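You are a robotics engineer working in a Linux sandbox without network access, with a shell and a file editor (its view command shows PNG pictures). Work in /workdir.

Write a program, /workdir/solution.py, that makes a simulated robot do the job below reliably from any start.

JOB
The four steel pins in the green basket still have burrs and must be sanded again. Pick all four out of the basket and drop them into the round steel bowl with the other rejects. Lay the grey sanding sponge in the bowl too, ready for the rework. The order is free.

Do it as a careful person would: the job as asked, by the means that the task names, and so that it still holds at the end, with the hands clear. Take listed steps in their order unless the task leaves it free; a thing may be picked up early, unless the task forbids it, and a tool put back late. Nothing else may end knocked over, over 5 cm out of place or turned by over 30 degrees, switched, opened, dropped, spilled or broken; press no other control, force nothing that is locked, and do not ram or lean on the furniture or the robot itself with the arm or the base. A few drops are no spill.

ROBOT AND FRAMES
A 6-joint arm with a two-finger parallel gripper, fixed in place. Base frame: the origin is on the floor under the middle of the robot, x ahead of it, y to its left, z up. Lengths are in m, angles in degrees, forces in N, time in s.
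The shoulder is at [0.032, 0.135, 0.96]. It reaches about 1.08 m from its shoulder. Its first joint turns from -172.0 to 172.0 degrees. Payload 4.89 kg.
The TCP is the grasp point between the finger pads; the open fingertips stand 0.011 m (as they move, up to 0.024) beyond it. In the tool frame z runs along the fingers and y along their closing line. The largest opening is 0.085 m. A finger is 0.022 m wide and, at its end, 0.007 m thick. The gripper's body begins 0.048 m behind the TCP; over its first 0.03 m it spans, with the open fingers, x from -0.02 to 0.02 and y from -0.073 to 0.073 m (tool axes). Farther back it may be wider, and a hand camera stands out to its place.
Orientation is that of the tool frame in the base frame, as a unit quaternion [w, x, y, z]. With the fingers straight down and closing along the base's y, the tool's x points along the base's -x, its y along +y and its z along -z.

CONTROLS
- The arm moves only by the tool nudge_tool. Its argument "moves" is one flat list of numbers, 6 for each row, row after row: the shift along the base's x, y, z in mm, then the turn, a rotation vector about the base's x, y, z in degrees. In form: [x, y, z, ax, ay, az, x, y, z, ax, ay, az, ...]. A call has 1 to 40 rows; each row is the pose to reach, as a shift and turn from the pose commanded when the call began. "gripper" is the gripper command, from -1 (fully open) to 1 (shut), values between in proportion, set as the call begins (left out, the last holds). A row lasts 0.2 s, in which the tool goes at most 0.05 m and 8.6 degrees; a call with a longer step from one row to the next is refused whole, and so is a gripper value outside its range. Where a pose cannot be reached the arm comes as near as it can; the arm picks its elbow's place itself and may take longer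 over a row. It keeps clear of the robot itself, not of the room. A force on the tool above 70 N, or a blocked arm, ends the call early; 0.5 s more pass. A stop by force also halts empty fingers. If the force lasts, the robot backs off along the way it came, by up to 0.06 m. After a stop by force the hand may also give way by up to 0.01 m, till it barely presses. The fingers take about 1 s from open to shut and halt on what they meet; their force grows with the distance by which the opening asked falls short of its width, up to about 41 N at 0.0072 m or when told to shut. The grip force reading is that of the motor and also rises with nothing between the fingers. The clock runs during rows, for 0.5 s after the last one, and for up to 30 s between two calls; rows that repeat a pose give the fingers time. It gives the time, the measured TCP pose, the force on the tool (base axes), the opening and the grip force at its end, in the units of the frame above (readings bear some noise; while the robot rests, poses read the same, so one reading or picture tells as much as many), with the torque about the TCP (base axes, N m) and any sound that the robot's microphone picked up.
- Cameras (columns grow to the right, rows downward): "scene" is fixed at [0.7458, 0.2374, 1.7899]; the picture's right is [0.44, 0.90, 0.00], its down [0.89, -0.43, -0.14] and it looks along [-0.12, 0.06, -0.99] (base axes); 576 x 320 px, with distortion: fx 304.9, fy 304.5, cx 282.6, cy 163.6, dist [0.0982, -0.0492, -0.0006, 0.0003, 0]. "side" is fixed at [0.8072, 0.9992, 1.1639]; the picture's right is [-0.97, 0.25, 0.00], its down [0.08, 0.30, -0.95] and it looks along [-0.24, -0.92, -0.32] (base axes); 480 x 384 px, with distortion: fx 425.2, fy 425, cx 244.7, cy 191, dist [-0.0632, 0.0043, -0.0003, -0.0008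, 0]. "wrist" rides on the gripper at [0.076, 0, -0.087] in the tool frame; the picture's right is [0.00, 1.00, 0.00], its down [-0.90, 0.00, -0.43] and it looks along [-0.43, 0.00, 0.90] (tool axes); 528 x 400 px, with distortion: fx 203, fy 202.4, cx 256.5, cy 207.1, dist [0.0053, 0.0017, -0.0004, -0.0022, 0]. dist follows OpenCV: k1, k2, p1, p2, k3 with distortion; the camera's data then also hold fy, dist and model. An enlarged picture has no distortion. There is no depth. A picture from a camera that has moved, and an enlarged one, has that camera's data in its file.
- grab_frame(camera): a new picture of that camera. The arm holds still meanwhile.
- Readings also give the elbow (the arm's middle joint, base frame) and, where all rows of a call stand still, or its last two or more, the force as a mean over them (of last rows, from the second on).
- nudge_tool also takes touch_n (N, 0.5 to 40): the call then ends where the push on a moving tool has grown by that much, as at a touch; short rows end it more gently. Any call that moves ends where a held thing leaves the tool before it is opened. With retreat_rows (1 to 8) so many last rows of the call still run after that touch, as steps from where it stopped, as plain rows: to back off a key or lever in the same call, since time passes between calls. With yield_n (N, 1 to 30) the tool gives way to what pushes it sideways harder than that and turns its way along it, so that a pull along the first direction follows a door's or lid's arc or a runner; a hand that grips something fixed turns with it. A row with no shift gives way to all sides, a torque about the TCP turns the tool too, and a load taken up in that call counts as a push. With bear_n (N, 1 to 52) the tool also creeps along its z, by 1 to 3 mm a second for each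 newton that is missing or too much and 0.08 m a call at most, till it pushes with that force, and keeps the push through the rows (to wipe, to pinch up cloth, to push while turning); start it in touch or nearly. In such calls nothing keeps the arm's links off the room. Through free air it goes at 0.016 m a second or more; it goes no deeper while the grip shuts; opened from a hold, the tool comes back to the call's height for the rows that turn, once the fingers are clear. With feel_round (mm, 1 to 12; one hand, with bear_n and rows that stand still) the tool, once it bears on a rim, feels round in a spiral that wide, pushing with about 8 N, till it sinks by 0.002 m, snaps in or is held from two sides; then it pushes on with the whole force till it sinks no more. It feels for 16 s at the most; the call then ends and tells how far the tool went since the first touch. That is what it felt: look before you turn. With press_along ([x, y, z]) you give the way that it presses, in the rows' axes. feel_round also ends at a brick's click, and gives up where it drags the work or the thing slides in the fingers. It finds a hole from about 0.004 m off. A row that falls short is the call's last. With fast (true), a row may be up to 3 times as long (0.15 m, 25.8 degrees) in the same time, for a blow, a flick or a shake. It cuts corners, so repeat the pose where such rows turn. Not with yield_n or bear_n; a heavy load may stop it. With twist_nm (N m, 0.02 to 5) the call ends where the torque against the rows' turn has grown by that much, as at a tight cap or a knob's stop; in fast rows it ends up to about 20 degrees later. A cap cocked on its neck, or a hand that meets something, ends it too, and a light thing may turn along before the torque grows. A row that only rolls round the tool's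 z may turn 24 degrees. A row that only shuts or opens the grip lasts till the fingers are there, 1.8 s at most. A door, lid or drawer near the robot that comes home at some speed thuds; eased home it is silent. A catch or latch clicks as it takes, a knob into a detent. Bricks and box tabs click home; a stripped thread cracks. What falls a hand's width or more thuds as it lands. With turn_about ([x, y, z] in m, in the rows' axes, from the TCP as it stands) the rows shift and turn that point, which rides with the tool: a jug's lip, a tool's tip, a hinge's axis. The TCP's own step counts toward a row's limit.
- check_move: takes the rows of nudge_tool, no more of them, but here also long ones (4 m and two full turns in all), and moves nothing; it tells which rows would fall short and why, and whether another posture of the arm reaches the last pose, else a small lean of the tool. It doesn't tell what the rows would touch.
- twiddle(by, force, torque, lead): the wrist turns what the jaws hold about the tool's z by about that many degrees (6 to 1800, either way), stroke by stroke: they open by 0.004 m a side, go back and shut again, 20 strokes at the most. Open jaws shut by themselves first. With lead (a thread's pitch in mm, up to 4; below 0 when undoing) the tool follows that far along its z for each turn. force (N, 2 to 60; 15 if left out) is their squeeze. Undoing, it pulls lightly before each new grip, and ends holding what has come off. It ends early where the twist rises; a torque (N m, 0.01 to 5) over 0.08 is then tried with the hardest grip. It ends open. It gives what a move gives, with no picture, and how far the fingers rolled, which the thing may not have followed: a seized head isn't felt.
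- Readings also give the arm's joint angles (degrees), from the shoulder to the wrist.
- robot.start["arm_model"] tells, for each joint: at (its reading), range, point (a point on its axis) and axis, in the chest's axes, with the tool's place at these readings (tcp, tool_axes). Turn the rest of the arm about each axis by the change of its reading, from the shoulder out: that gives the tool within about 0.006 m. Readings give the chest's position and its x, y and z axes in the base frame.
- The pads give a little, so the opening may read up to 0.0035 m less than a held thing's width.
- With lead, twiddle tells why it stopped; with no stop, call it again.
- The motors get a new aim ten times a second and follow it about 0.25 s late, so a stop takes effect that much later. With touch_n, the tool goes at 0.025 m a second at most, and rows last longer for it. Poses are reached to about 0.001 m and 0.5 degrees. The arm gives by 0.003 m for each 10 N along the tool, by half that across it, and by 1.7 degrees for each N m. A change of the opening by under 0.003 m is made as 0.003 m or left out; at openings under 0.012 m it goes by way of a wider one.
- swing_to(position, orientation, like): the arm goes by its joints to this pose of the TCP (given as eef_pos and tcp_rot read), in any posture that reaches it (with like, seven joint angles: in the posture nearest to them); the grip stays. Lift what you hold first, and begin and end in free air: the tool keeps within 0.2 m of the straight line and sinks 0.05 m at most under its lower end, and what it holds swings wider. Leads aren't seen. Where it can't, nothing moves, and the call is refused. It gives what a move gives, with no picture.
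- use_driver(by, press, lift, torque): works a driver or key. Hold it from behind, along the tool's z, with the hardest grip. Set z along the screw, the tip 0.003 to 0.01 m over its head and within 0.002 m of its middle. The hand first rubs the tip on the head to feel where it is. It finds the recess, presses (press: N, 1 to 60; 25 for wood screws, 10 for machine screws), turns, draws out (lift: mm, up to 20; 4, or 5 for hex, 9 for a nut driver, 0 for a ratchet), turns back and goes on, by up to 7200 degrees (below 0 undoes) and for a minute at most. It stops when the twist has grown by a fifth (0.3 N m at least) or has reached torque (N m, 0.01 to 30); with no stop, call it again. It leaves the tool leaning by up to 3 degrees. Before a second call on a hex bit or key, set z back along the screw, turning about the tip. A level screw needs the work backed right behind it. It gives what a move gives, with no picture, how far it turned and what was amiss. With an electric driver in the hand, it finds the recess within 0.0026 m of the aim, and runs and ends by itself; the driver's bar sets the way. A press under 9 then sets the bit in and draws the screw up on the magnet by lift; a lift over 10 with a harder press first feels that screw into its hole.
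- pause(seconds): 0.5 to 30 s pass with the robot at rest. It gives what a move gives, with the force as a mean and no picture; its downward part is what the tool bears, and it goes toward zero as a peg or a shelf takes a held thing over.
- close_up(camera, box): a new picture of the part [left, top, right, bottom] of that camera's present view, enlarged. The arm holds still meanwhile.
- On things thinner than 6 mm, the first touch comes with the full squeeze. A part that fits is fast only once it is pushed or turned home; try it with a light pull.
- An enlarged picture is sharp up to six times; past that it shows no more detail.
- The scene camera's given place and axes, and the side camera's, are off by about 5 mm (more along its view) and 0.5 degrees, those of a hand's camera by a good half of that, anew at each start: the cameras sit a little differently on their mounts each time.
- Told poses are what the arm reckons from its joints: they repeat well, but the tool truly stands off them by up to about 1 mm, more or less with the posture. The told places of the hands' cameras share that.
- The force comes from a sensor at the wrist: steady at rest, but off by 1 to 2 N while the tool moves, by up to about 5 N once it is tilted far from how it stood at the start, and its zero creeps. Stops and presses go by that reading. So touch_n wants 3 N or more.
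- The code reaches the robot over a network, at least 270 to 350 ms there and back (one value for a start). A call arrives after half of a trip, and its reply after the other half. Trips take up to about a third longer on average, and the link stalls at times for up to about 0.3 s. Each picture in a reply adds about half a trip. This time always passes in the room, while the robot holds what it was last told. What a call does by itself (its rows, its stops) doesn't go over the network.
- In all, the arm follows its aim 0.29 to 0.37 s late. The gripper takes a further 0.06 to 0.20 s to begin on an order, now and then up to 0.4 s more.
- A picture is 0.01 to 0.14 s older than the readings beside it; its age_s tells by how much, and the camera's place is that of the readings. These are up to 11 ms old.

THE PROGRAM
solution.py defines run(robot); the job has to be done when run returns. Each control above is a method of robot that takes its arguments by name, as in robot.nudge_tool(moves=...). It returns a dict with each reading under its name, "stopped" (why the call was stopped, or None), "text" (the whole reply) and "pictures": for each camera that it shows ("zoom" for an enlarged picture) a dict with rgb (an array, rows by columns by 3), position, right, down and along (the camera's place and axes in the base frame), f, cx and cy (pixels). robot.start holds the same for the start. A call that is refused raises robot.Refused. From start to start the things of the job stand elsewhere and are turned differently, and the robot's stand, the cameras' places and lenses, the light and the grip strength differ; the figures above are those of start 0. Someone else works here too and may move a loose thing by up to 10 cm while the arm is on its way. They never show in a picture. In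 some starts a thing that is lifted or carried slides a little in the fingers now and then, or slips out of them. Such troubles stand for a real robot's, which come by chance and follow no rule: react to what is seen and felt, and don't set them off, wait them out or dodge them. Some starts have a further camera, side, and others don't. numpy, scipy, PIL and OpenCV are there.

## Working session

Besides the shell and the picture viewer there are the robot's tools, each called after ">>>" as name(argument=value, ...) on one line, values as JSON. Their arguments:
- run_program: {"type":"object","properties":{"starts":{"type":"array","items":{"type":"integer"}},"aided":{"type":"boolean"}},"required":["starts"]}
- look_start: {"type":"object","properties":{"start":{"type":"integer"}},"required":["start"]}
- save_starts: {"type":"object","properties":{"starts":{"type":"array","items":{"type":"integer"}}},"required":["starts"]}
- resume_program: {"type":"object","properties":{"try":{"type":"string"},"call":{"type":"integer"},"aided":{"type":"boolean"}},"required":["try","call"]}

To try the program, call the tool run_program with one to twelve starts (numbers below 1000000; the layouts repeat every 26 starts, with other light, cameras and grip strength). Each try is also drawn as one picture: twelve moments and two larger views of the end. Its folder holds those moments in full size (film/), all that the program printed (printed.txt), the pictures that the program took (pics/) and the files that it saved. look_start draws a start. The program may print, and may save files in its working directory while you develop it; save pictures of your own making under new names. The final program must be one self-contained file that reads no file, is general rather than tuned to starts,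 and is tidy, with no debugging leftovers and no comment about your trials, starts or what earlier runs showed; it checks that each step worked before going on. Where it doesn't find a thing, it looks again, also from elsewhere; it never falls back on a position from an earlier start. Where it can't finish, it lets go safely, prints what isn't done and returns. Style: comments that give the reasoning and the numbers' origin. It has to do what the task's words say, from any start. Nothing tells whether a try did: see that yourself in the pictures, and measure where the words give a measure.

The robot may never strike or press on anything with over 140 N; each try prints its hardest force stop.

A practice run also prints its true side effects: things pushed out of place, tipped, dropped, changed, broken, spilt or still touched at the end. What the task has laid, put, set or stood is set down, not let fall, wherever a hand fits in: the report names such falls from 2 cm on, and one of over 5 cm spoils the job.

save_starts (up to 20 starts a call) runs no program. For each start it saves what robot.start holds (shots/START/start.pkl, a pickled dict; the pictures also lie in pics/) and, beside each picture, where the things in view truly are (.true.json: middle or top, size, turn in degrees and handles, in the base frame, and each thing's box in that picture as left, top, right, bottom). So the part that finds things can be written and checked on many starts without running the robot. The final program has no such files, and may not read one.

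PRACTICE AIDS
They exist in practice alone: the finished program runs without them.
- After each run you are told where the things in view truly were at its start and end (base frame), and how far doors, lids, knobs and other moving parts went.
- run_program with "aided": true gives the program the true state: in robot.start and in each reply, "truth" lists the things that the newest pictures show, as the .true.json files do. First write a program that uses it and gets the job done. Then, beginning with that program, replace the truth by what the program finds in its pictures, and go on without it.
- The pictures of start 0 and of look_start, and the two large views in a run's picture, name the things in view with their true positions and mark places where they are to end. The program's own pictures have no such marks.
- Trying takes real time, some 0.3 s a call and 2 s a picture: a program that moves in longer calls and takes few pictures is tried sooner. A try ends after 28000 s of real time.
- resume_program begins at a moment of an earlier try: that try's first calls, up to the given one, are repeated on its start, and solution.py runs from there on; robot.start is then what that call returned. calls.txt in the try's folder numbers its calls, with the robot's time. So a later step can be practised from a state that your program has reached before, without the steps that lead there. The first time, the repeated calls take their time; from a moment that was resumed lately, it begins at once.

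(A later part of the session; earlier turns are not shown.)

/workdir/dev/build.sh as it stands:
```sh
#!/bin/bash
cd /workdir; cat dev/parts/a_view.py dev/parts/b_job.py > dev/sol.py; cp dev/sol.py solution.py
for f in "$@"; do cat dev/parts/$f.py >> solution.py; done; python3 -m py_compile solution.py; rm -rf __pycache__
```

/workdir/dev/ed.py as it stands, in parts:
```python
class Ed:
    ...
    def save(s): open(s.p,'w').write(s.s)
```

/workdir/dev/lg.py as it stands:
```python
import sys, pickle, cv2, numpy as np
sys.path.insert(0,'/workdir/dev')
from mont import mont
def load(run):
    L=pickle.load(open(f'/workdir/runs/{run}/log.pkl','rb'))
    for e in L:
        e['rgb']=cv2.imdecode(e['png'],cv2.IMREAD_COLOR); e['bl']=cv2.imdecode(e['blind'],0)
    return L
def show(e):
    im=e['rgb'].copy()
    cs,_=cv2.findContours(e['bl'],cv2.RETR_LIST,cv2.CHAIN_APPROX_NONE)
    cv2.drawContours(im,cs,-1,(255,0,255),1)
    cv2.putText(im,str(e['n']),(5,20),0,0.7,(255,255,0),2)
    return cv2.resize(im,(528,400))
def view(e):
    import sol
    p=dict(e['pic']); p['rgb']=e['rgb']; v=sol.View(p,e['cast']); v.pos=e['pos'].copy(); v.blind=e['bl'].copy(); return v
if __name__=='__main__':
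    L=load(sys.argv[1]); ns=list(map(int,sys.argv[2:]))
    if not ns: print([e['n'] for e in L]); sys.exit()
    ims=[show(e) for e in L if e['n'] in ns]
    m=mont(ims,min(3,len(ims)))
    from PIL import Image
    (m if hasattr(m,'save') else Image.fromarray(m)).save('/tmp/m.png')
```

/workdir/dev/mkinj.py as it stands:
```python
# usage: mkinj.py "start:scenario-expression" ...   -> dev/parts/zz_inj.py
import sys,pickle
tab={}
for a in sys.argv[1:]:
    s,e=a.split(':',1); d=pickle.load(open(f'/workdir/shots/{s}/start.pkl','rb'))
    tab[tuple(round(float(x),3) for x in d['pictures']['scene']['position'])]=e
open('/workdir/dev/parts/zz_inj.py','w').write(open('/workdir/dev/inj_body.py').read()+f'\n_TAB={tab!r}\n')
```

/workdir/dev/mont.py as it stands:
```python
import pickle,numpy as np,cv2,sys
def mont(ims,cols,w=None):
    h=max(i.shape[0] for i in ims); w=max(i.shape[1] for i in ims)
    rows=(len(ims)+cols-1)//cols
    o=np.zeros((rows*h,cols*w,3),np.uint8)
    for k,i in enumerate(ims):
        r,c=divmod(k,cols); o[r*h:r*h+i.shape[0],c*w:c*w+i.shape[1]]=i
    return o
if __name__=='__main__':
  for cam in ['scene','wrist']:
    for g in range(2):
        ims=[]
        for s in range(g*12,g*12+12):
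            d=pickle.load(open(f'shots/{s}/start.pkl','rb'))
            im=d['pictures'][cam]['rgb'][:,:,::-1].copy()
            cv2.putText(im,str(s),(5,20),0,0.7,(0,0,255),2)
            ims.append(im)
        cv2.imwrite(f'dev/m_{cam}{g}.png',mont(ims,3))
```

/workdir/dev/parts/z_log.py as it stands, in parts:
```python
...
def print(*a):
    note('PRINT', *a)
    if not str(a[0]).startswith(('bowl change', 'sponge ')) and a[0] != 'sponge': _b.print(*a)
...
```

View /workdir/runs/015_start5/film.png

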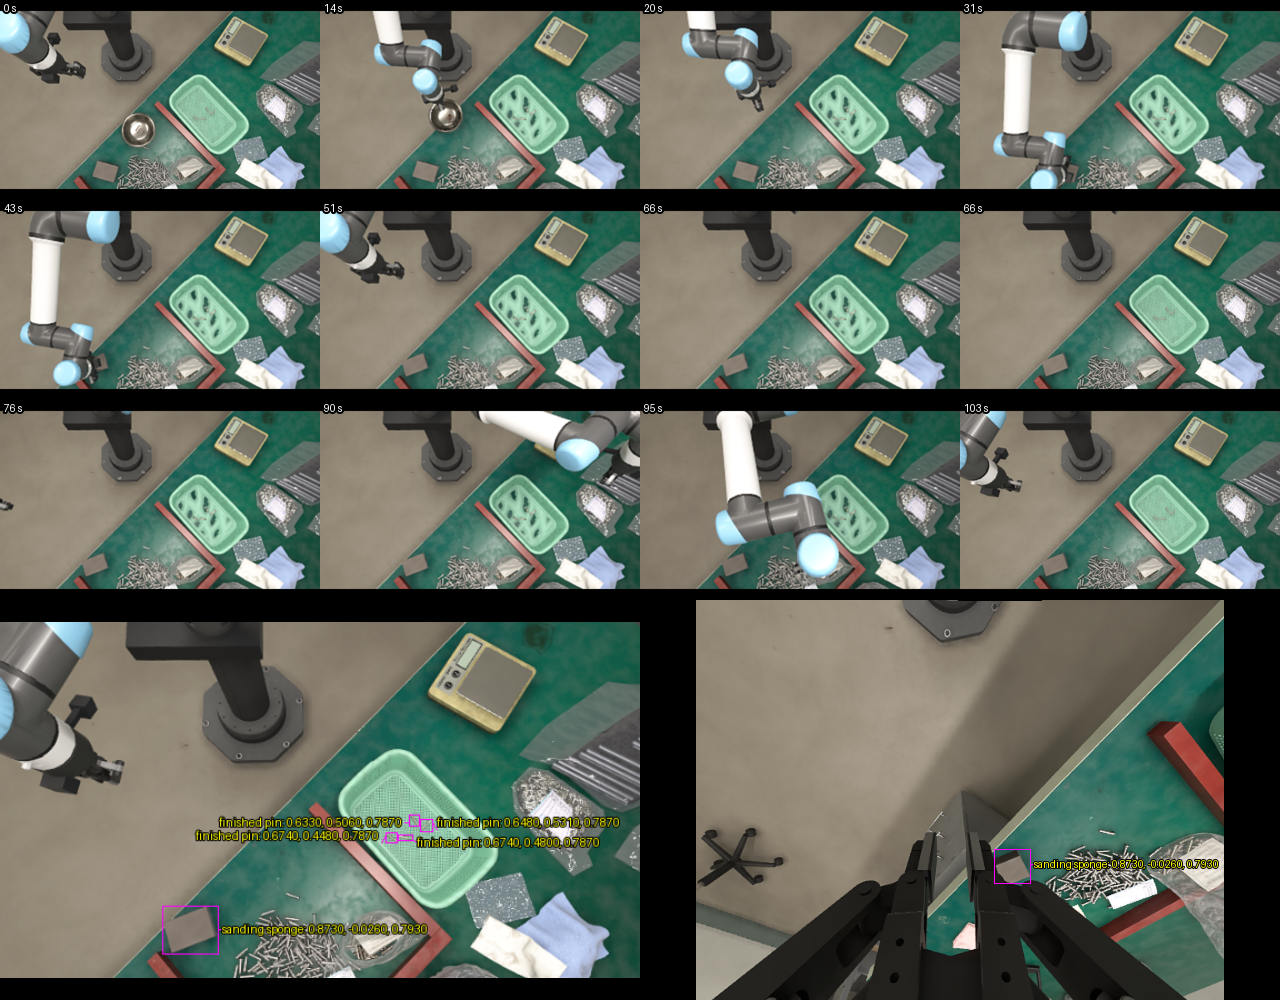

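```bash
cd /workdir/dev && python3 mkinj.py "5:put_rim(BOWL,230,(0.055,-0.045)),put_sponge((0.02,0.0),35),stale('pins_in_basket',2,BASKET,(0.07,0.07))" "6:put_pin(0,(-40,-70),0),put_pin(1,(20,62),90),put_pin(3,(-120,45),135)" "7:put_pin(0,(-60,0),0),put_pin(1,(-60,10),0),put_pin(2,(-56,30),90),put_pin(3,(-60,-11),10)" "11:put_rim(BASKET,219,(0.03,0.085))" && ./build.sh z_log zz_inj && echo ok
```

```text
ok
```

>>> run_program(starts=[5,6,7,11], aided=true)

```text
start 5: the program ran to its end; ended at 334 s after 195 calls; force stops 0; side effects: steel bowl was pushed out of place; picture: runs/016_start5/film.png
truly, at the start (base frame, m): finished pin middle [0.674, 0.448, 0.787], turned 53.0 degrees; steel bowl middle [0.725, 0.174, 0.809], turned -45.0 degrees; finished pin middle [0.674, 0.48, 0.787], turned -104.0 degrees; finished pin middle [0.633, 0.506, 0.787], turned 30.0 degrees; finished pin middle [0.648, 0.531, 0.787], turned -47.0 degrees; sanding sponge middle [0.903, 0.024, 0.793]; rejected pin middle [0.713, 0.166, 0.788], turned -37.0 degrees; rejected pin middle [0.726, 0.172, 0.788], turned 140.0 degrees; rejected pin middle [0.735, 0.183, 0.788], turned -51.0 degrees
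truly, at the end (base frame, m): finished pin middle [0.776, 0.126, 0.79], turned -10.0 degrees; steel bowl middle [0.774, 0.134, 0.809], turned -39.0 degrees; finished pin middle [0.761, 0.101, 0.788], turned 151.0 degrees; finished pin middle [0.775, 0.112, 0.788], turned 2.0 degrees; finished pin middle [0.772, 0.119, 0.788], turned -3.0 degrees; sanding sponge middle [0.775, 0.134, 0.813]; rejected pin middle [0.782, 0.15, 0.788], turned 163.0 degrees; rough pin middle [0.806, 0.206, 0.784], turned -111.0 degrees; rough pin middle [0.859, 0.142, 0.788], turned -108.0 degrees; rough pin middle [0.868, 0.135, 0.784], turned -101.0 degrees; rough pin middle [0.87, 0.158, 0.784], turned 13.0 degrees; rough pin middle [0.865, 0.179, 0.784], turned 36.0 degrees; rough pin middle [0.858, 0.206, 0.784], turned 81.0 degrees; rough pin middle [0.874, 0.191, 0.793], turned 75.0 degrees; rough pin middle [0.882, 0.163, 0.795], turned -120.0 degrees; rough pin middle [0.884, 0.149, 0.787], turned 65.0 degrees
INJECTED: put_rim(BOWL,230,(0.055,-0.045)),put_sponge((0.02,0.0),35),stale('pins_in_basket',2,BASKET,(0.07,0.07))
done: the pins and the sponge are in the bowl

start 6: the program ran to its end; ended at 361 s after 208 calls; force stops 0; side effects: none; picture: runs/016_start6/film.png
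truly, at the start (base frame, m): finished pin middle [0.639, 0.554, 0.787], turned 53.0 degrees; steel bowl middle [0.689, 0.279, 0.809], turned -45.0 degrees; finished pin middle [0.639, 0.586, 0.787], turned -104.0 degrees; finished pin middle [0.598, 0.612, 0.787], turned 30.0 degrees; finished pin middle [0.612, 0.637, 0.787], turned -47.0 degrees; sanding sponge middle [0.868, 0.129, 0.793]; on-off key middle [0.262, 0.712, 0.817], slid to -0.0 (shut 0.0, open 0.002); tare key middle [0.231, 0.733, 0.817], slid to -0.0 (shut 0.0, open 0.002); parts scale middle [0.251, 0.798, 0.802], turned -35.0 degrees
truly, at the end (base frame, m): finished pin middle [0.695, 0.284, 0.8], turned 117.0 degrees; steel bowl middle [0.689, 0.279, 0.809], turned -45.0 degrees; finished pin middle [0.723, 0.284, 0.788], turned 111.0 degrees; finished pin middle [0.688, 0.277, 0.795], turned 21.0 degrees; finished pin middle [0.683, 0.292, 0.792], turned -174.0 degrees; sanding sponge middle [0.691, 0.279, 0.817]; rough pin middle [0.771, 0.312, 0.784], turned -111.0 degrees; rough pin middle [0.808, 0.255, 0.784], turned 107.0 degrees; rough pin middle [0.823, 0.248, 0.788], turned -108.0 degrees; rough pin middle [0.833, 0.241, 0.784], turned -101.0 degrees; rough pin middle [0.83, 0.285, 0.784], turned 36.0 degrees; rough pin middle [0.834, 0.264, 0.784], turned 13.0 degrees; rough pin middle [0.823, 0.311, 0.784], turned 81.0 degrees; rough pin middle [0.839, 0.296, 0.793], turned 75.0 degrees; rough pin middle [0.847, 0.269, 0.795], turned -120.0 degrees; rough pin middle [0.841, 0.282, 0.784], turned 45.0 degrees
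truly, parts that move: on-off key slides from 0 (shut) to 2 (open) mm: -0 at the start, -0 to -0 on the way, -0 at the end; tare key slides from 0 (shut) to 2 (open) mm: -0 at the start, -0 to -0 on the way, -0 at the end
INJECTED: put_pin(0,(-40,-70),0),put_pin(1,(20,62),90),put_pin(3,(-120,45),135)
done: the pins and the sponge are in the bowl

start 7: the program ran to its end; ended at 401 s after 224 calls; force stops 0; side effects: none; picture: runs/016_start7/film.png
truly, at the start (base frame, m): finished pin middle [0.639, 0.483, 0.787], turned 53.0 degrees; steel bowl middle [0.689, 0.209, 0.809], turned -45.0 degrees; finished pin middle [0.639, 0.515, 0.787], turned -104.0 degrees; finished pin middle [0.598, 0.541, 0.787], turned 30.0 degrees; finished pin middle [0.612, 0.566, 0.787], turned -47.0 degrees; sanding sponge middle [0.868, 0.059, 0.793]; rejected pin middle [0.677, 0.201, 0.788], turned -37.0 degrees; rejected pin middle [0.691, 0.207, 0.788], turned 140.0 degrees; rejected pin middle [0.699, 0.218, 0.788], turned -51.0 degrees; rough pin middle [0.771, 0.241, 0.784], turned -111.0 degrees; rough pin middle [0.808, 0.185, 0.784], turned 107.0 degrees; rough pin middle [0.823, 0.177, 0.788], turned -108.0 degrees; rough pin middle [0.823, 0.241, 0.784], turned 81.0 degrees; rough pin middle [0.83, 0.214, 0.784], turned 36.0 degrees; rough pin middle [0.839, 0.226, 0.793], turned 75.0 degrees; green basket middle [0.62, 0.528, 0.817], turned -51.0 degrees
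truly, at the end (base frame, m): finished pin middle [0.684, 0.208, 0.792], turned -58.0 degrees; steel bowl middle [0.689, 0.209, 0.809], turned -45.0 degrees; finished pin middle [0.692, 0.201, 0.795], turned -161.0 degrees; finished pin middle [0.686, 0.221, 0.793], turned 6.0 degrees; finished pin middle [0.68, 0.2, 0.788], turned 130.0 degrees; sanding sponge middle [0.689, 0.21, 0.815]; rough pin middle [0.771, 0.241, 0.784], turned -111.0 degrees; rough pin middle [0.808, 0.185, 0.784], turned 107.0 degrees; rough pin middle [0.823, 0.177, 0.788], turned -108.0 degrees; rough pin middle [0.823, 0.241, 0.784], turned 81.0 degrees; rough pin middle [0.83, 0.214, 0.784], turned 36.0 degrees; rough pin middle [0.833, 0.17, 0.784], turned -101.0 degrees; rough pin middle [0.834, 0.193, 0.784], turned 13.0 degrees; rough pin middle [0.839, 0.226, 0.793], turned 75.0 degrees; rough pin middle [0.847, 0.198, 0.795], turned -120.0 degrees; rough pin middle [0.841, 0.211, 0.784], turned 45.0 degrees
truly, parts that move: on-off key slides from 0 (shut) to 2 (open) mm: -0 at the start, -0 to -0 on the way, -0 at the end; tare key slides from 0 (shut) to 2 (open) mm: -0 at the start, -0 to -0 on the way, -0 at the end
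INJECTED: put_pin(0,(-60,0),0),put_pin(1,(-60,10),0),put_pin(2,(-56,30),90),put_pin(3,(-60,-11),10)
done: the pins and the sponge are in the bowl

start 11: the program ran to its end; ended at 361 s after 229 calls; force stops 0; side effects: basket was pushed out of place; picture: runs/016_start11/film.png
truly, at the start (base frame, m): finished pin middle [0.639, 0.554, 0.787], turned 53.0 degrees; steel bowl middle [0.689, 0.279, 0.809], turned -45.0 degrees; finished pin middle [0.639, 0.586, 0.787], turned -104.0 degrees; finished pin middle [0.598, 0.612, 0.787], turned 30.0 degrees; finished pin middle [0.612, 0.637, 0.787], turned -47.0 degrees; sanding sponge middle [0.868, 0.129, 0.793]; green basket middle [0.62, 0.599, 0.817], turned -51.0 degrees; on-off key middle [0.262, 0.712, 0.817], slid to -0.0 (shut 0.0, open 0.002); rejected pin middle [0.677, 0.271, 0.788], turned -37.0 degrees; tare key middle [0.231, 0.733, 0.817], slid to -0.0 (shut 0.0, open 0.002); rejected pin middle [0.691, 0.278, 0.788], turned 140.0 degrees; rejected pin middle [0.699, 0.289, 0.788], turned -51.0 degrees
truly, at the end (base frame, m): finished pin middle [0.691, 0.259, 0.793], turned 59.0 degrees; steel bowl middle [0.689, 0.279, 0.809], turned -45.0 degrees; finished pin middle [0.666, 0.301, 0.788], turned -111.0 degrees; finished pin middle [0.69, 0.297, 0.788], turned 7.0 degrees; finished pin middle [0.692, 0.287, 0.791], turned 16.0 degrees; sanding sponge middle [0.689, 0.279, 0.813]; rough pin middle [0.771, 0.312, 0.784], turned -111.0 degrees; rough pin middle [0.808, 0.255, 0.784], turned 107.0 degrees; rough pin middle [0.823, 0.248, 0.788], turned -108.0 degrees; rough pin middle [0.833, 0.241, 0.784], turned -101.0 degrees; rough pin middle [0.83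, 0.285, 0.784], turned 36.0 degrees; rough pin middle [0.834, 0.264, 0.784], turned 13.0 degrees; rough pin middle [0.823, 0.311, 0.784], turned 81.0 degrees; rough pin middle [0.839, 0.296, 0.793], turned 75.0 degrees; rough pin middle [0.847, 0.269, 0.795], turned -120.0 degrees; rough pin middle [0.841, 0.282, 0.784], turned 45.0 degrees
truly, parts that move: on-off key slides from 0 (shut) to 2 (open) mm: -0 at the start, -0 to -0 on the way, -0 at the end; tare key slides from 0 (shut) to 2 (open) mm: -0 at the start, -0 to -0 on the way, -0 at the end
INJECTED: put_rim(BASKET,219,(0.03,0.085))
pin: it slipped out of the fingers
done: the pins and the sponge are in the bowl
```

```bash
cd /workdir && grep -n -B16 -A32 "slipped out" runs/016_start11/notes.txt | cut -c1-230; grep -n INJ runs/016_start11/notes.txt; grep best_grasp runs/016_start{6,7}/notes.txt | cut -c1-200
```

```text
80-   find_pins [0.6503 0.7296]120/0.87 [0.6679 0.6371]54/0.68 n=2
81-   best_grasp False
82-   best_grasp False
83-121 181.4 7 {} [0.6098, 0.7651, 0.9069] [0.2, -0.5, -0.4] 0.0188 0.0  []
84-   find_pins [0.6508 0.7295]120/0.92 n=1
85-   best_grasp (np.float64(0.0), np.float64(0.003), array([0.6491, 0.7275, 0.8091]), 120, array([ 5.2235, -4.66  ]), 0.019)
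86-136 188.8 5 {} [0.643, 0.7214, 0.8989] [-0.1, -0.9, 0.0] 0.0188 0.0  []
87-137 193.8 20 {'touch_n': 5} [0.6484, 0.7273, 0.8169] [0.4, -0.7, -0.6] 0.0188 0.1  []
88-138 196.3 9 {'touch_n': 3} [0.6489, 0.7279, 0.809] [0.4, -0.4, 1.4] 0.0188 0.1 stopped in row 8: the force on the tool changed by as much as was aske []
89-139 198.2 4 {} [0.6494, 0.7271, 0.8101] [0.4, -0.6, 0.5] 0.0188 0.0  []
90-140 200.0 1 {'gripper': 1.0} [0.6495, 0.727, 0.8101] [0.6, -1.0, 0.1] 0.0064 21.0  []
91-141 202.5 7 {} [0.6424, 0.7186, 0.8983] [0.1, -0.1, -0.9] 0.0064 21.0  []
92-142 205.5 18 {} [0.6674, 0.4832, 0.8985] [0.1, -0.2, 0.0] 0.0 17.1 stopped in row 10: the held thing left the tool; the commanded pose is []
93-144 209.5 1 {'gripper': 0.5529411764705883} [0.6673, 0.4832, 0.8986] [0.2, -0.1, 0.4] 0.0188 0.0  []
94-145 212.6 10 {} [0.689, 0.2793, 0.8988] [-0.1, 0.3, -0.4] 0.0188 0.0  []
95-PRINT bowl change 0
96:PRINT pin: it slipped out of the fingers
97-150 218.9 18 {} [0.5976, 0.7027, 1.0524] [0.1, -1.3, -0.2] 0.0188 0.0  []
98-   find ('basket', (array([0.6497, 0.684 ]), 40, np.float64(0.8485), np.float64(0.78)))
99-   find_pins [0.5949 0.5932]177/0.90 [0.6677 0.6367]54/0.64 n=2
100-   best_grasp False
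101-   best_grasp False
102-154 226.3 21 {} [0.6533, 0.5903, 0.9059] [-0.5, -0.1, -0.3] 0.0188 0.2  []
103-   find_pins [0.5949 0.5927]176/0.87 n=1
104-   best_grasp (np.float64(0.003), np.float64(0.0), array([0.5949, 0.5927, 0.8069]), -4, array([-0., -0.]), 0.019)
105-159 230.2 5 {} [0.5945, 0.5924, 0.899] [0.7, 0.2, 0.3] 0.0188 0.0  []
106-160 235.2 20 {'touch_n': 5} [0.5949, 0.5925, 0.8143] [-0.1, -1.0, -0.2] 0.0188 0.0  []
107-161 237.6 9 {'touch_n': 3} [0.5949, 0.5926, 0.8071] [0.4, -0.4, 0.9] 0.0188 0.0 stopped in row 8: the force on the tool changed by as much as was aske []
108-162 239.4 4 {} [0.5949, 0.5924, 0.8083] [0.0, 0.0, -0.6] 0.0188 0.0  []
109-163 241.1 1 {'gripper': 1.0} [0.5949, 0.5924, 0.8082] [0.3, 0.0, -0.7] 0.0064 21.2  []
110-164 243.5 7 {} [0.5948, 0.5926, 0.8985] [-0.9, -1.0, -0.9] 0.0064 21.2  []
111-165 247.4 14 {} [0.6895, 0.2801, 0.8991] [-0.5, -0.1, -1.0] 0.0064 21.3  []
112-   still_there True
113-167 252.5 18 {'touch_n': 5} [0.6893, 0.2802, 0.8275] [0.1, 0.0, -0.2] 0.0064 20.8  []
114-168 254.0 1 {'gripper': 0.5529411764705883} [0.6893, 0.2802, 0.8276] [0.2, 0.1, 0.1] 0.0188 0.0  []
115-169 256.2 6 {} [0.6889, 0.2802, 0.8985] [-0.5, -0.9, -1.9] 0.0188 0.0  []
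116-170 258.1 4 {} [0.6895, 0.2796, 0.8987] [-0.3, -0.6, -1.3] 0.0188 0.0  []
117-PRINT bowl change 439
118-175 264.4 18 {} [0.5971, 0.7022, 1.0526] [0.1, -0.2, -1.1] 0.0188 0.0  []
119-   find ('basket', (array([0.6499, 0.6839]), 40, np.float64(0.8485), np.float64(0.76)))
120-   find_pins [0.6683 0.637 ]54/0.66 n=1
121-   best_grasp False
122-180 270.4 13 {} [0.6901, 0.6723, 0.9122] [-0.4, -0.5, -0.4] 0.0188 0.2  []
123-   find_pins [0.6684 0.6371]54/0.82 n=1
124-   best_grasp (np.float64(0.0022), np.float64(0.0008), array([0.6658, 0.639 , 0.8069]), 54, array([ 0., -0.]), 0.019)
125-185 274.3 5 {} [0.6659, 0.6391, 0.8988] [0.5, -0.1, 0.0] 0.0188 0.0  []
126-186 279.4 20 {'touch_n': 5} [0.6658, 0.6392, 0.815] [-0.5, -0.5, -0.6] 0.0188 0.1  []
127-187 281.8 9 {'touch_n': 3} [0.6657, 0.639, 0.8071] [-0.2, -0.5, -0.6] 0.0188 0.0 stopped in row 8: the force on the tool changed by as much as was aske []
128-188 283.6 4 {} [0.6655, 0.639, 0.8082] [-0.5, -0.4, -1.1] 0.0188 0.1  []
1:INJ put_rim(BASKET,219,(0.03,0.085))
8:INJ basket to [0.6487 0.6844]
runs/016_start6/notes.txt:   best_grasp False
runs/016_start6/notes.txt:   best_grasp False
runs/016_start6/notes.txt:   best_grasp False
runs/016_start6/notes.txt:   best_grasp False
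runs/016_start6/notes.txt:   best_grasp (np.float64(0.003), np.float64(0.0), array([0.6442, 0.5782, 0.8007]), 87, array([ 0., -0.]), 0.019)
runs/016_start6/notes.txt:   best_grasp False
runs/016_start6/notes.txt:   best_grasp False
runs/016_start6/notes.txt:   best_grasp False
runs/016_start6/notes.txt:   best_grasp (np.float64(0.0012), np.float64(0.0016), array([0.4998, 0.5597, 0.8091]), -8, array([ 2.1655, 14.8429]), 0.019)
runs/016_start6/notes.txt:   best_grasp False
runs/016_start6/notes.txt:   best_grasp False
runs/016_start6/notes.txt:   best_grasp (np.float64(-0.0024), np.float64(0.005), array([0.6752, 0.5605, 0.8042]), 124, array([0., 0.]), 0.044)
runs/016_start6/notes.txt:   best_grasp False
runs/016_start6/notes.txt:   best_grasp (np.float64(-0.0064), np.float64(0.006), array([0.6328, 0.5165, 0.8042]), -42, array([-0., -0.]), 0.044)
runs/016_start6/notes.txt:   best_grasp (0.003, 0.0, array([0.868 , 0.1294, 0.8079]), 73, array([ 0., -0.]), 0.085)
runs/016_start7/notes.txt:   best_grasp False
runs/016_start7/notes.txt:   best_grasp False
runs/016_start7/notes.txt:   best_grasp False
runs/016_start7/notes.txt:   best_grasp False
runs/016_start7/notes.txt:   best_grasp (np.float64(0.001), np.float64(0.002), array([0.5572, 0.5138, 0.8073]), 128, array([0., 0.]), 0.019)
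runs/016_start7/notes.txt:   best_grasp False
runs/016_start7/notes.txt:   best_grasp False
runs/016_start7/notes.txt:   best_grasp False
runs/016_start7/notes.txt:   best_grasp (np.float64(-0.0029), np.float64(0.005), array([0.5862, 0.4774, 0.8056]), -38, array([ -9.1991, -11.848 ]), 0.044)
runs/016_start7/notes.txt:   best_grasp False
runs/016_start7/notes.txt:   best_grasp False
runs/016_start7/notes.txt:   best_grasp (np.float64(-0.006), np.float64(0.006), array([0.5784, 0.4839, 0.8035]), 130, array([0., 0.]), 0.044)
runs/016_start7/notes.txt:   best_grasp False
runs/016_start7/notes.txt:   best_grasp (np.float64(0.003), np.float64(0.0), array([0.5685, 0.4991, 0.8063]), 37, array([ 0., -0.]), 0.019)
runs/016_start7/notes.txt:   best_grasp (0.003, 0.0, array([0.8673, 0.0586, 0.8071]), 73, array([ 0., -0.]), 0.085)
```

```bash
cd /workdir/dev && grep -l "slip('sponge'" ../runs/*/notes.txt | xargs grep -H -E "^INJ" | cut -c1-120; for r in $(grep -l "slip('sponge'" ../runs/*/notes.txt); do echo $r; grep -A8 "INJ drop" $r | cut -c1-100 | grep -v gripper; done
cat > t7.py <<'E'
import sys; sys.path.insert(0,'/workdir/dev')
from lg import *
import sol
from PIL import Image
rows=[]
for run,n0,ns in [('014_start9',156,(167,170)),('014_start10',155,(166,169))]:
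    L={e['n']:e for e in load(run)}
    ref=cv2.GaussianBlur(L[n0]['rgb'].astype(np.float32),(0,0),1.5)[165:215,240:275].reshape(-1,3).mean(0)
    print(ref)
    row=[]
    for n in ns:
        im=cv2.GaussianBlur(L[n]['rgb'].astype(np.float32),(0,0),1.2)
        l=np.log(im+5); c=l-l.mean(-1,keepdims=True); r=np.log(ref+5); r-=r.mean()
        d=np.linalg.norm(c-r,axis=-1)
        row.append(np.clip(d/0.15*255,0,255).astype(np.uint8))
    rows.append(np.hstack(row))
Image.fromarray(np.vstack(rows)).save('/tmp/m.png')
E
python3 t7.py
```

```text
../runs/013_start7/notes.txt:INJ slip('sponge',1,0.35)
../runs/013_start7/notes.txt:INJ drop at [0.8049 0.1119 0.8966]
../runs/013_start8/notes.txt:INJ slip('sponge',1,0.7)
../runs/013_start8/notes.txt:INJ drop at [0.8118 0.2347 0.8978]
../runs/014_start10/notes.txt:INJ slip('sponge',1,0.58)
../runs/014_start10/notes.txt:INJ drop at [0.7989 0.1105 0.8983]
../runs/014_start8/notes.txt:INJ slip('sponge',1,0.7)
../runs/014_start8/notes.txt:INJ drop at [0.812  0.2353 0.897 ]
../runs/014_start9/notes.txt:INJ slip('sponge',1,0.82)
../runs/014_start9/notes.txt:INJ drop at [0.7571 0.2174 0.8987]
../runs/013_start7/notes.txt
INJ drop at [0.8049 0.1119 0.8966]
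PRINT sponge: injected
166 272.6 12 {} [0.9257, 0.063, 0.923] [0.2, 0.1, -0.1] 0.0852 0.1  []
   find ('sponge', (array([0.8062, 0.1092]), 75, np.float64(0.8031), np.float64(1.0)))
169 275.6 5 {} [0.8643, 0.1168, 0.9212] [0.5, 0.2, 0.4] 0.0852 0.1  []
   find ('sponge', (array([0.8058, 0.1098]), 75, np.float64(0.8034), np.float64(0.98)))
../runs/013_start8/notes.txt
INJ drop at [0.8118 0.2347 0.8978]
PRINT sponge: injected
177 276.8 13 {} [0.9772, 0.1362, 0.9296] [-0.2, 0.1, -0.2] 0.0853 0.1  []
   find ('sponge', None)
182 280.9 7 {} [0.9047, 0.1255, 1.0798] [0.0, -0.4, -1.0] 0.0853 0.0  []
   find ('sponge', (array([0.8132, 0.2422]), 74, np.float64(0.845), np.float64(0.61)))
../runs/014_start10/notes.txt
INJ drop at [0.7989 0.1105 0.8983]
PRINT sponge: injected
165 277.5 12 {} [0.8566, 0.1183, 0.9237] [-0.2, -1.0, -0.8] 0.0851 0.0  []
   find ('sponge', None)
   find_fallen_sponge None
168 282.4 7 {} [0.8428, 0.1163, 1.0782] [-0.3, -0.2, -0.8] 0.0851 0.0  []
../runs/014_start8/notes.txt
INJ drop at [0.812  0.2353 0.897 ]
PRINT sponge: injected
177 279.4 11 {} [0.8677, 0.2506, 0.923] [-0.4, 0.0, 0.2] 0.0853 0.0  []
   find ('sponge', None)
   find_fallen_sponge (array([0.8117, 0.2368]), 75, np.float64(0.8606), np.float64(0.91), array([-1.
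   find ('bowl', (array([0.7596, 0.2793]), 0, np.float64(0.8346), np.float64(0.56)))
../runs/014_start9/notes.txt
INJ drop at [0.7571 0.2174 0.8987]
PRINT sponge: injected
166 262.4 11 {} [0.8128, 0.2338, 0.923] [-0.9, -0.7, 0.4] 0.0851 0.1  []
   find ('sponge', None)
   find_fallen_sponge None
169 266.9 7 {} [0.7996, 0.2293, 1.079] [-0.2, -0.4, 0.6] 0.0851 0.1  []
[118.40712  112.39697  109.304016]
[133.64526 121.49338 115.9494 ]
```

View /tmp/m.png

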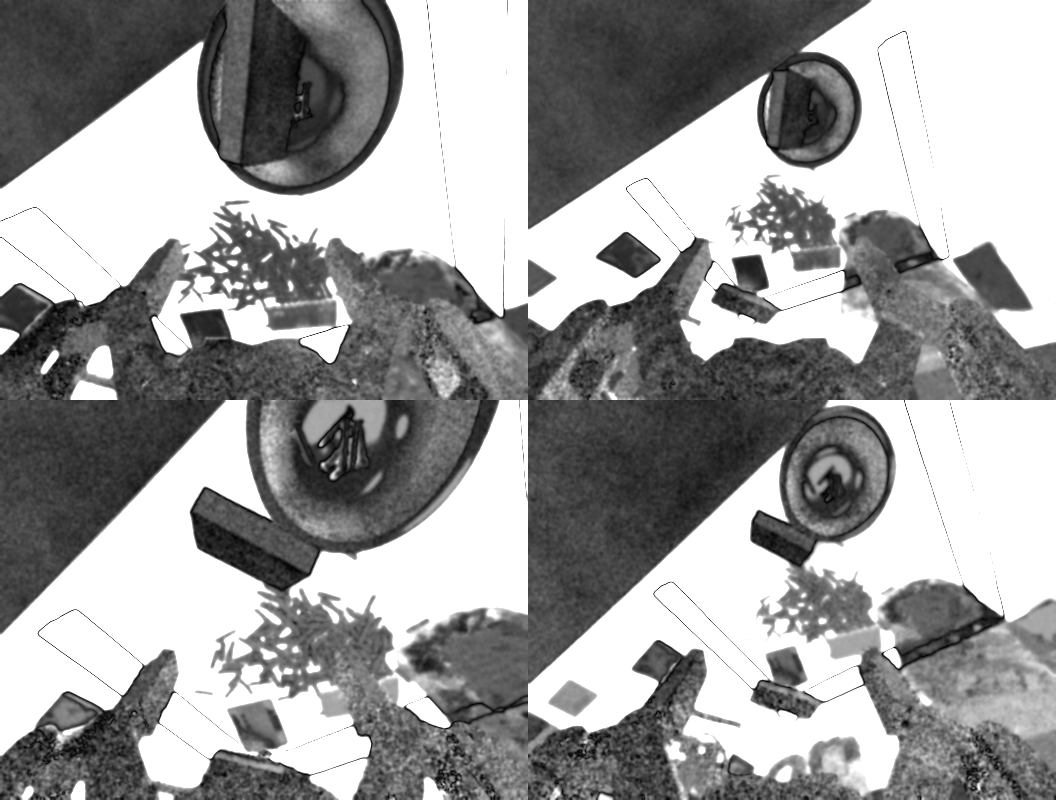

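```bash
cd /workdir/dev && cat > t7.py <<'E'
import sys; sys.path.insert(0,'/workdir/dev')
from lg import *
import sol
from PIL import Image
rows=[]
for run,ns in [('014_start9',(156,167,170)),('014_start10',(155,166,169)),('014_start8',(167,178,179))]:
    L={e['n']:e for e in load(run)}
    print([k for k in L if 160<k<190])
    row=[]
    for n in ns:
        n=min(L,key=lambda k:abs(k-n))
        im=cv2.GaussianBlur(L[n]['rgb'].astype(np.float32),(0,0),1.2)
        l=np.log(im+5); d=l[...,0]+l[...,2]-2*l[...,1]
        row.append(cv2.resize(cv2.applyColorMap(np.clip(128+d/0.15*128,0,255).astype(np.uint8),cv2.COLORMAP_JET)[...,::-1],(440,333)))
    rows.append(np.hstack(row))
Image.fromarray(np.vstack(rows)).save('/tmp/m.png')
E
python3 t7.py
```

```text
[167, 170, 179, 182, 185, 189]
[166, 169, 178, 181, 184, 188]
[161, 162, 167, 178, 179, 180, 181, 185]
```

View /tmp/m.png

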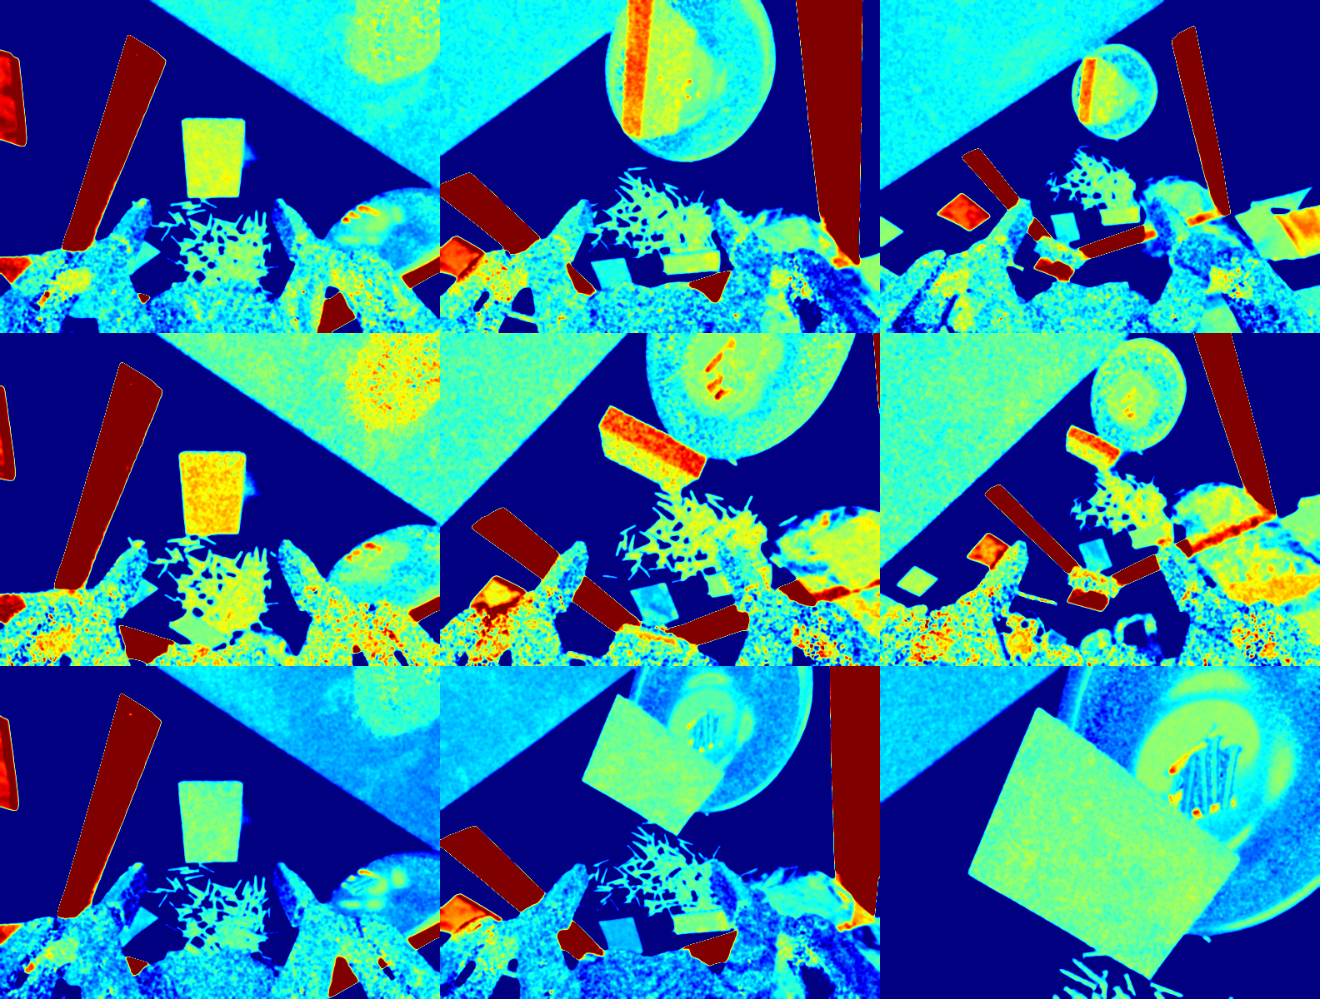

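```bash
cd /workdir/dev && cp parts/a_view.py a_view_v2.py && cp parts/b_job.py b_job_v2.py && sed -n '/^def edge_offsets/,/^def find(/p' a_view_v1.py; grep -n "def on_top" -A6 a_view_v1.py; cat t4.py
```

```text
def edge_offsets(view, thing, reach, pixel):
    """For each outline point: how far out the picture's edge lies, whether there is a clear
    edge, and whether the point is in sight."""
    points, normals = outline(thing)
    out = np.arange(-reach - 2 * pixel, reach + 2.1 * pixel, pixel / 2)
    xy = points[:, None] + out[None, :, None] * normals[:, None]

    rgb, seen = view.sample(view.rgb, xy, thing.z)
    seen = seen.all(1)
    level = rgb.mean(-1)

    def rise(values):
        # Relative to the brightness there, and about the height of a step a few pixels wide.
        slope = ndimage.gaussian_filter1d(values, 2, axis=1, order=1)
        return 7 * slope / (level.mean(1, keepdims=True) + 10)

    # Differences, unlike ratios, put a blurred edge where it is.
    colour = np.abs(rgb[..., 1] - rgb[..., 0] - view.cast * (rgb[..., 1] + rgb[..., 0]))
    if thing.shape is BASKET:
        step = rise(-rgb[..., 1])
    elif thing.shape is BOWL:
        # Brightness has edges all over the shiny rim; only its outer one turns green.
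        step = rise(colour)
    else:
        # In the bowl the sponge differs from its ground by brightness alone.
        step = np.maximum(rise(colour), 0) + np.abs(rise(level)) / 2
    step, out = step[:, 3:-3], out[3:-3]
    peak = step.argmax(1)
    weights = np.maximum(step - 0.7 * step.max(1, keepdims=True), 0)
    weights *= np.abs(np.arange(len(out)) - peak[:, None]) <= 3
    offsets = weights @ out / np.maximum(weights.sum(1), 1e-9)
    if thing.shape is not BASKET:
        offsets -= pixel / 2        # pale things bleed about that far into the dark bench
    return offsets, seen & (step.max(1) > 0.07), seen


def fit_outline(view, thing, free_height=True):
    """Draw a roughly placed outline onto the picture's edges. As its true size is known,
    the size at which it shows gives its height."""
    pixel = view.pixel_size(at_height(thing.xy, thing.z))
    close = max(0.001, 0.8 * pixel, thing.shape.half_width / 60)
    for reach in np.maximum(thing.shape.half_width * np.array([0.2, 0.12, 0.06, 0.04]), 2 * close):
        offsets, clear, seen = edge_offsets(view, thing, reach, pixel)
        points, normals = outline(thing)
        arm = points - thing.xy
        # How shift, turn (radians) and growth each move a point along its normal.
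        moves = np.column_stack([normals, arm[:, 0] * normals[:, 1] - arm[:, 1] * normals[:, 0],
                                 (arm * normals).sum(1) * free_height])
        change = np.zeros(4)
        for spread in np.geomspace(reach, close / 2, 8):
            weights = clear / (1 + ((offsets - moves @ change) / spread) ** 2) ** 2
            normal = moves.T * weights @ moves + np.diag([1e-2, 1e-2, 1e-4, 1e-4])
            change = np.linalg.solve(normal, moves.T * weights @ offsets)
        on_outline = clear & (np.abs(offsets - moves @ change) < close)
        shown = at_height(thing.xy + change[:2], thing.z)
        place = view.pos + (shown - view.pos) / np.exp(change[3])
        thing = Thing(thing.shape, place[:2], thing.yaw + np.degrees(change[2]), place[2],
                      on_outline.sum() / max(seen.sum(), len(seen) / 2))
    return thing


def plain_share(view, thing):
    """The share of a thing's inside that looks as it should."""
    xy = grid(thing.xy, thing.shape.half_length, thing.shape.half_width / 15)
    like, seen = view.sample(likeness(view, thing.shape), xy, thing.z)
    inside = seen & (outside_by(thing, xy) < -0.15 * thing.shape.half_width)
    return float((like[inside] > 0.3).mean()) if inside.any() else 0.0


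def find(view, shape, centre, half, z):
import sys,pickle,json,glob,time; sys.path.insert(0,'dev'); sys.path.insert(0,'dev/parts')
from a_view import *; import a_view as A; from mont import mont
np.set_printoptions(precision=2,suppress=True,linewidth=170)
res={}
for sd in sorted(glob.glob('shots/*')):
    d=pickle.load(open(f'{sd}/start.pkl','rb'))
    t=json.load(open(f'{sd}/pics/000_scene.true.json'))['things']
    b=np.array([x for x in t if x['name']=='steel bowl'][0]['centre'][:2])-[.725,.173]
    pic=d['pictures']['scene']; v=View(pic,colour_cast(pic))
    for sh,tr in ((BASKET,(.655,.493)),(BOWL,(.725,.173)),(SPONGE,(.903,.023))):
        c=[(sc,fit_outline(v,p)) for sc,p in rough_places(v,sh,np.array([.6,.3]),.7,.78+sh.height)]
        good=[x for x in c if apart(x[1].xy,b+tr)<.04]; bad=[x for x in c if apart(x[1].xy,b+tr)>=.04 and plain_share(v,x[1])>.75 and abs(x[1].z-.78-sh.height)<.11]
        if not good: print(sd,sh.name,'NONE'); continue
        sc,g=max(good,key=lambda x:x[1].support*x[0]); bs,bb=max(bad,key=lambda x:x[1].support*x[0],default=(0,g._replace(support=0)))
        res.setdefault(sh.name,[]).append([apart(g.xy,b+tr)*1000,(g.z-sh.height-.78)*1000,sc,g.support,plain_share(v,g),bs,bb.support,bs*bb.support,bs*bb.support/sc/g.support])
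        if bs*bb.support/sc/g.support>.7: print(sd,sh.name,'rival',bb.xy-b,bs,bb.support,sc,g.support)
print('err z score support plain badscore badsup badprod ratio')
for k,v in res.items(): print(k,len(v)); print(np.percentile(v,[0,50,100],axis=0))
```

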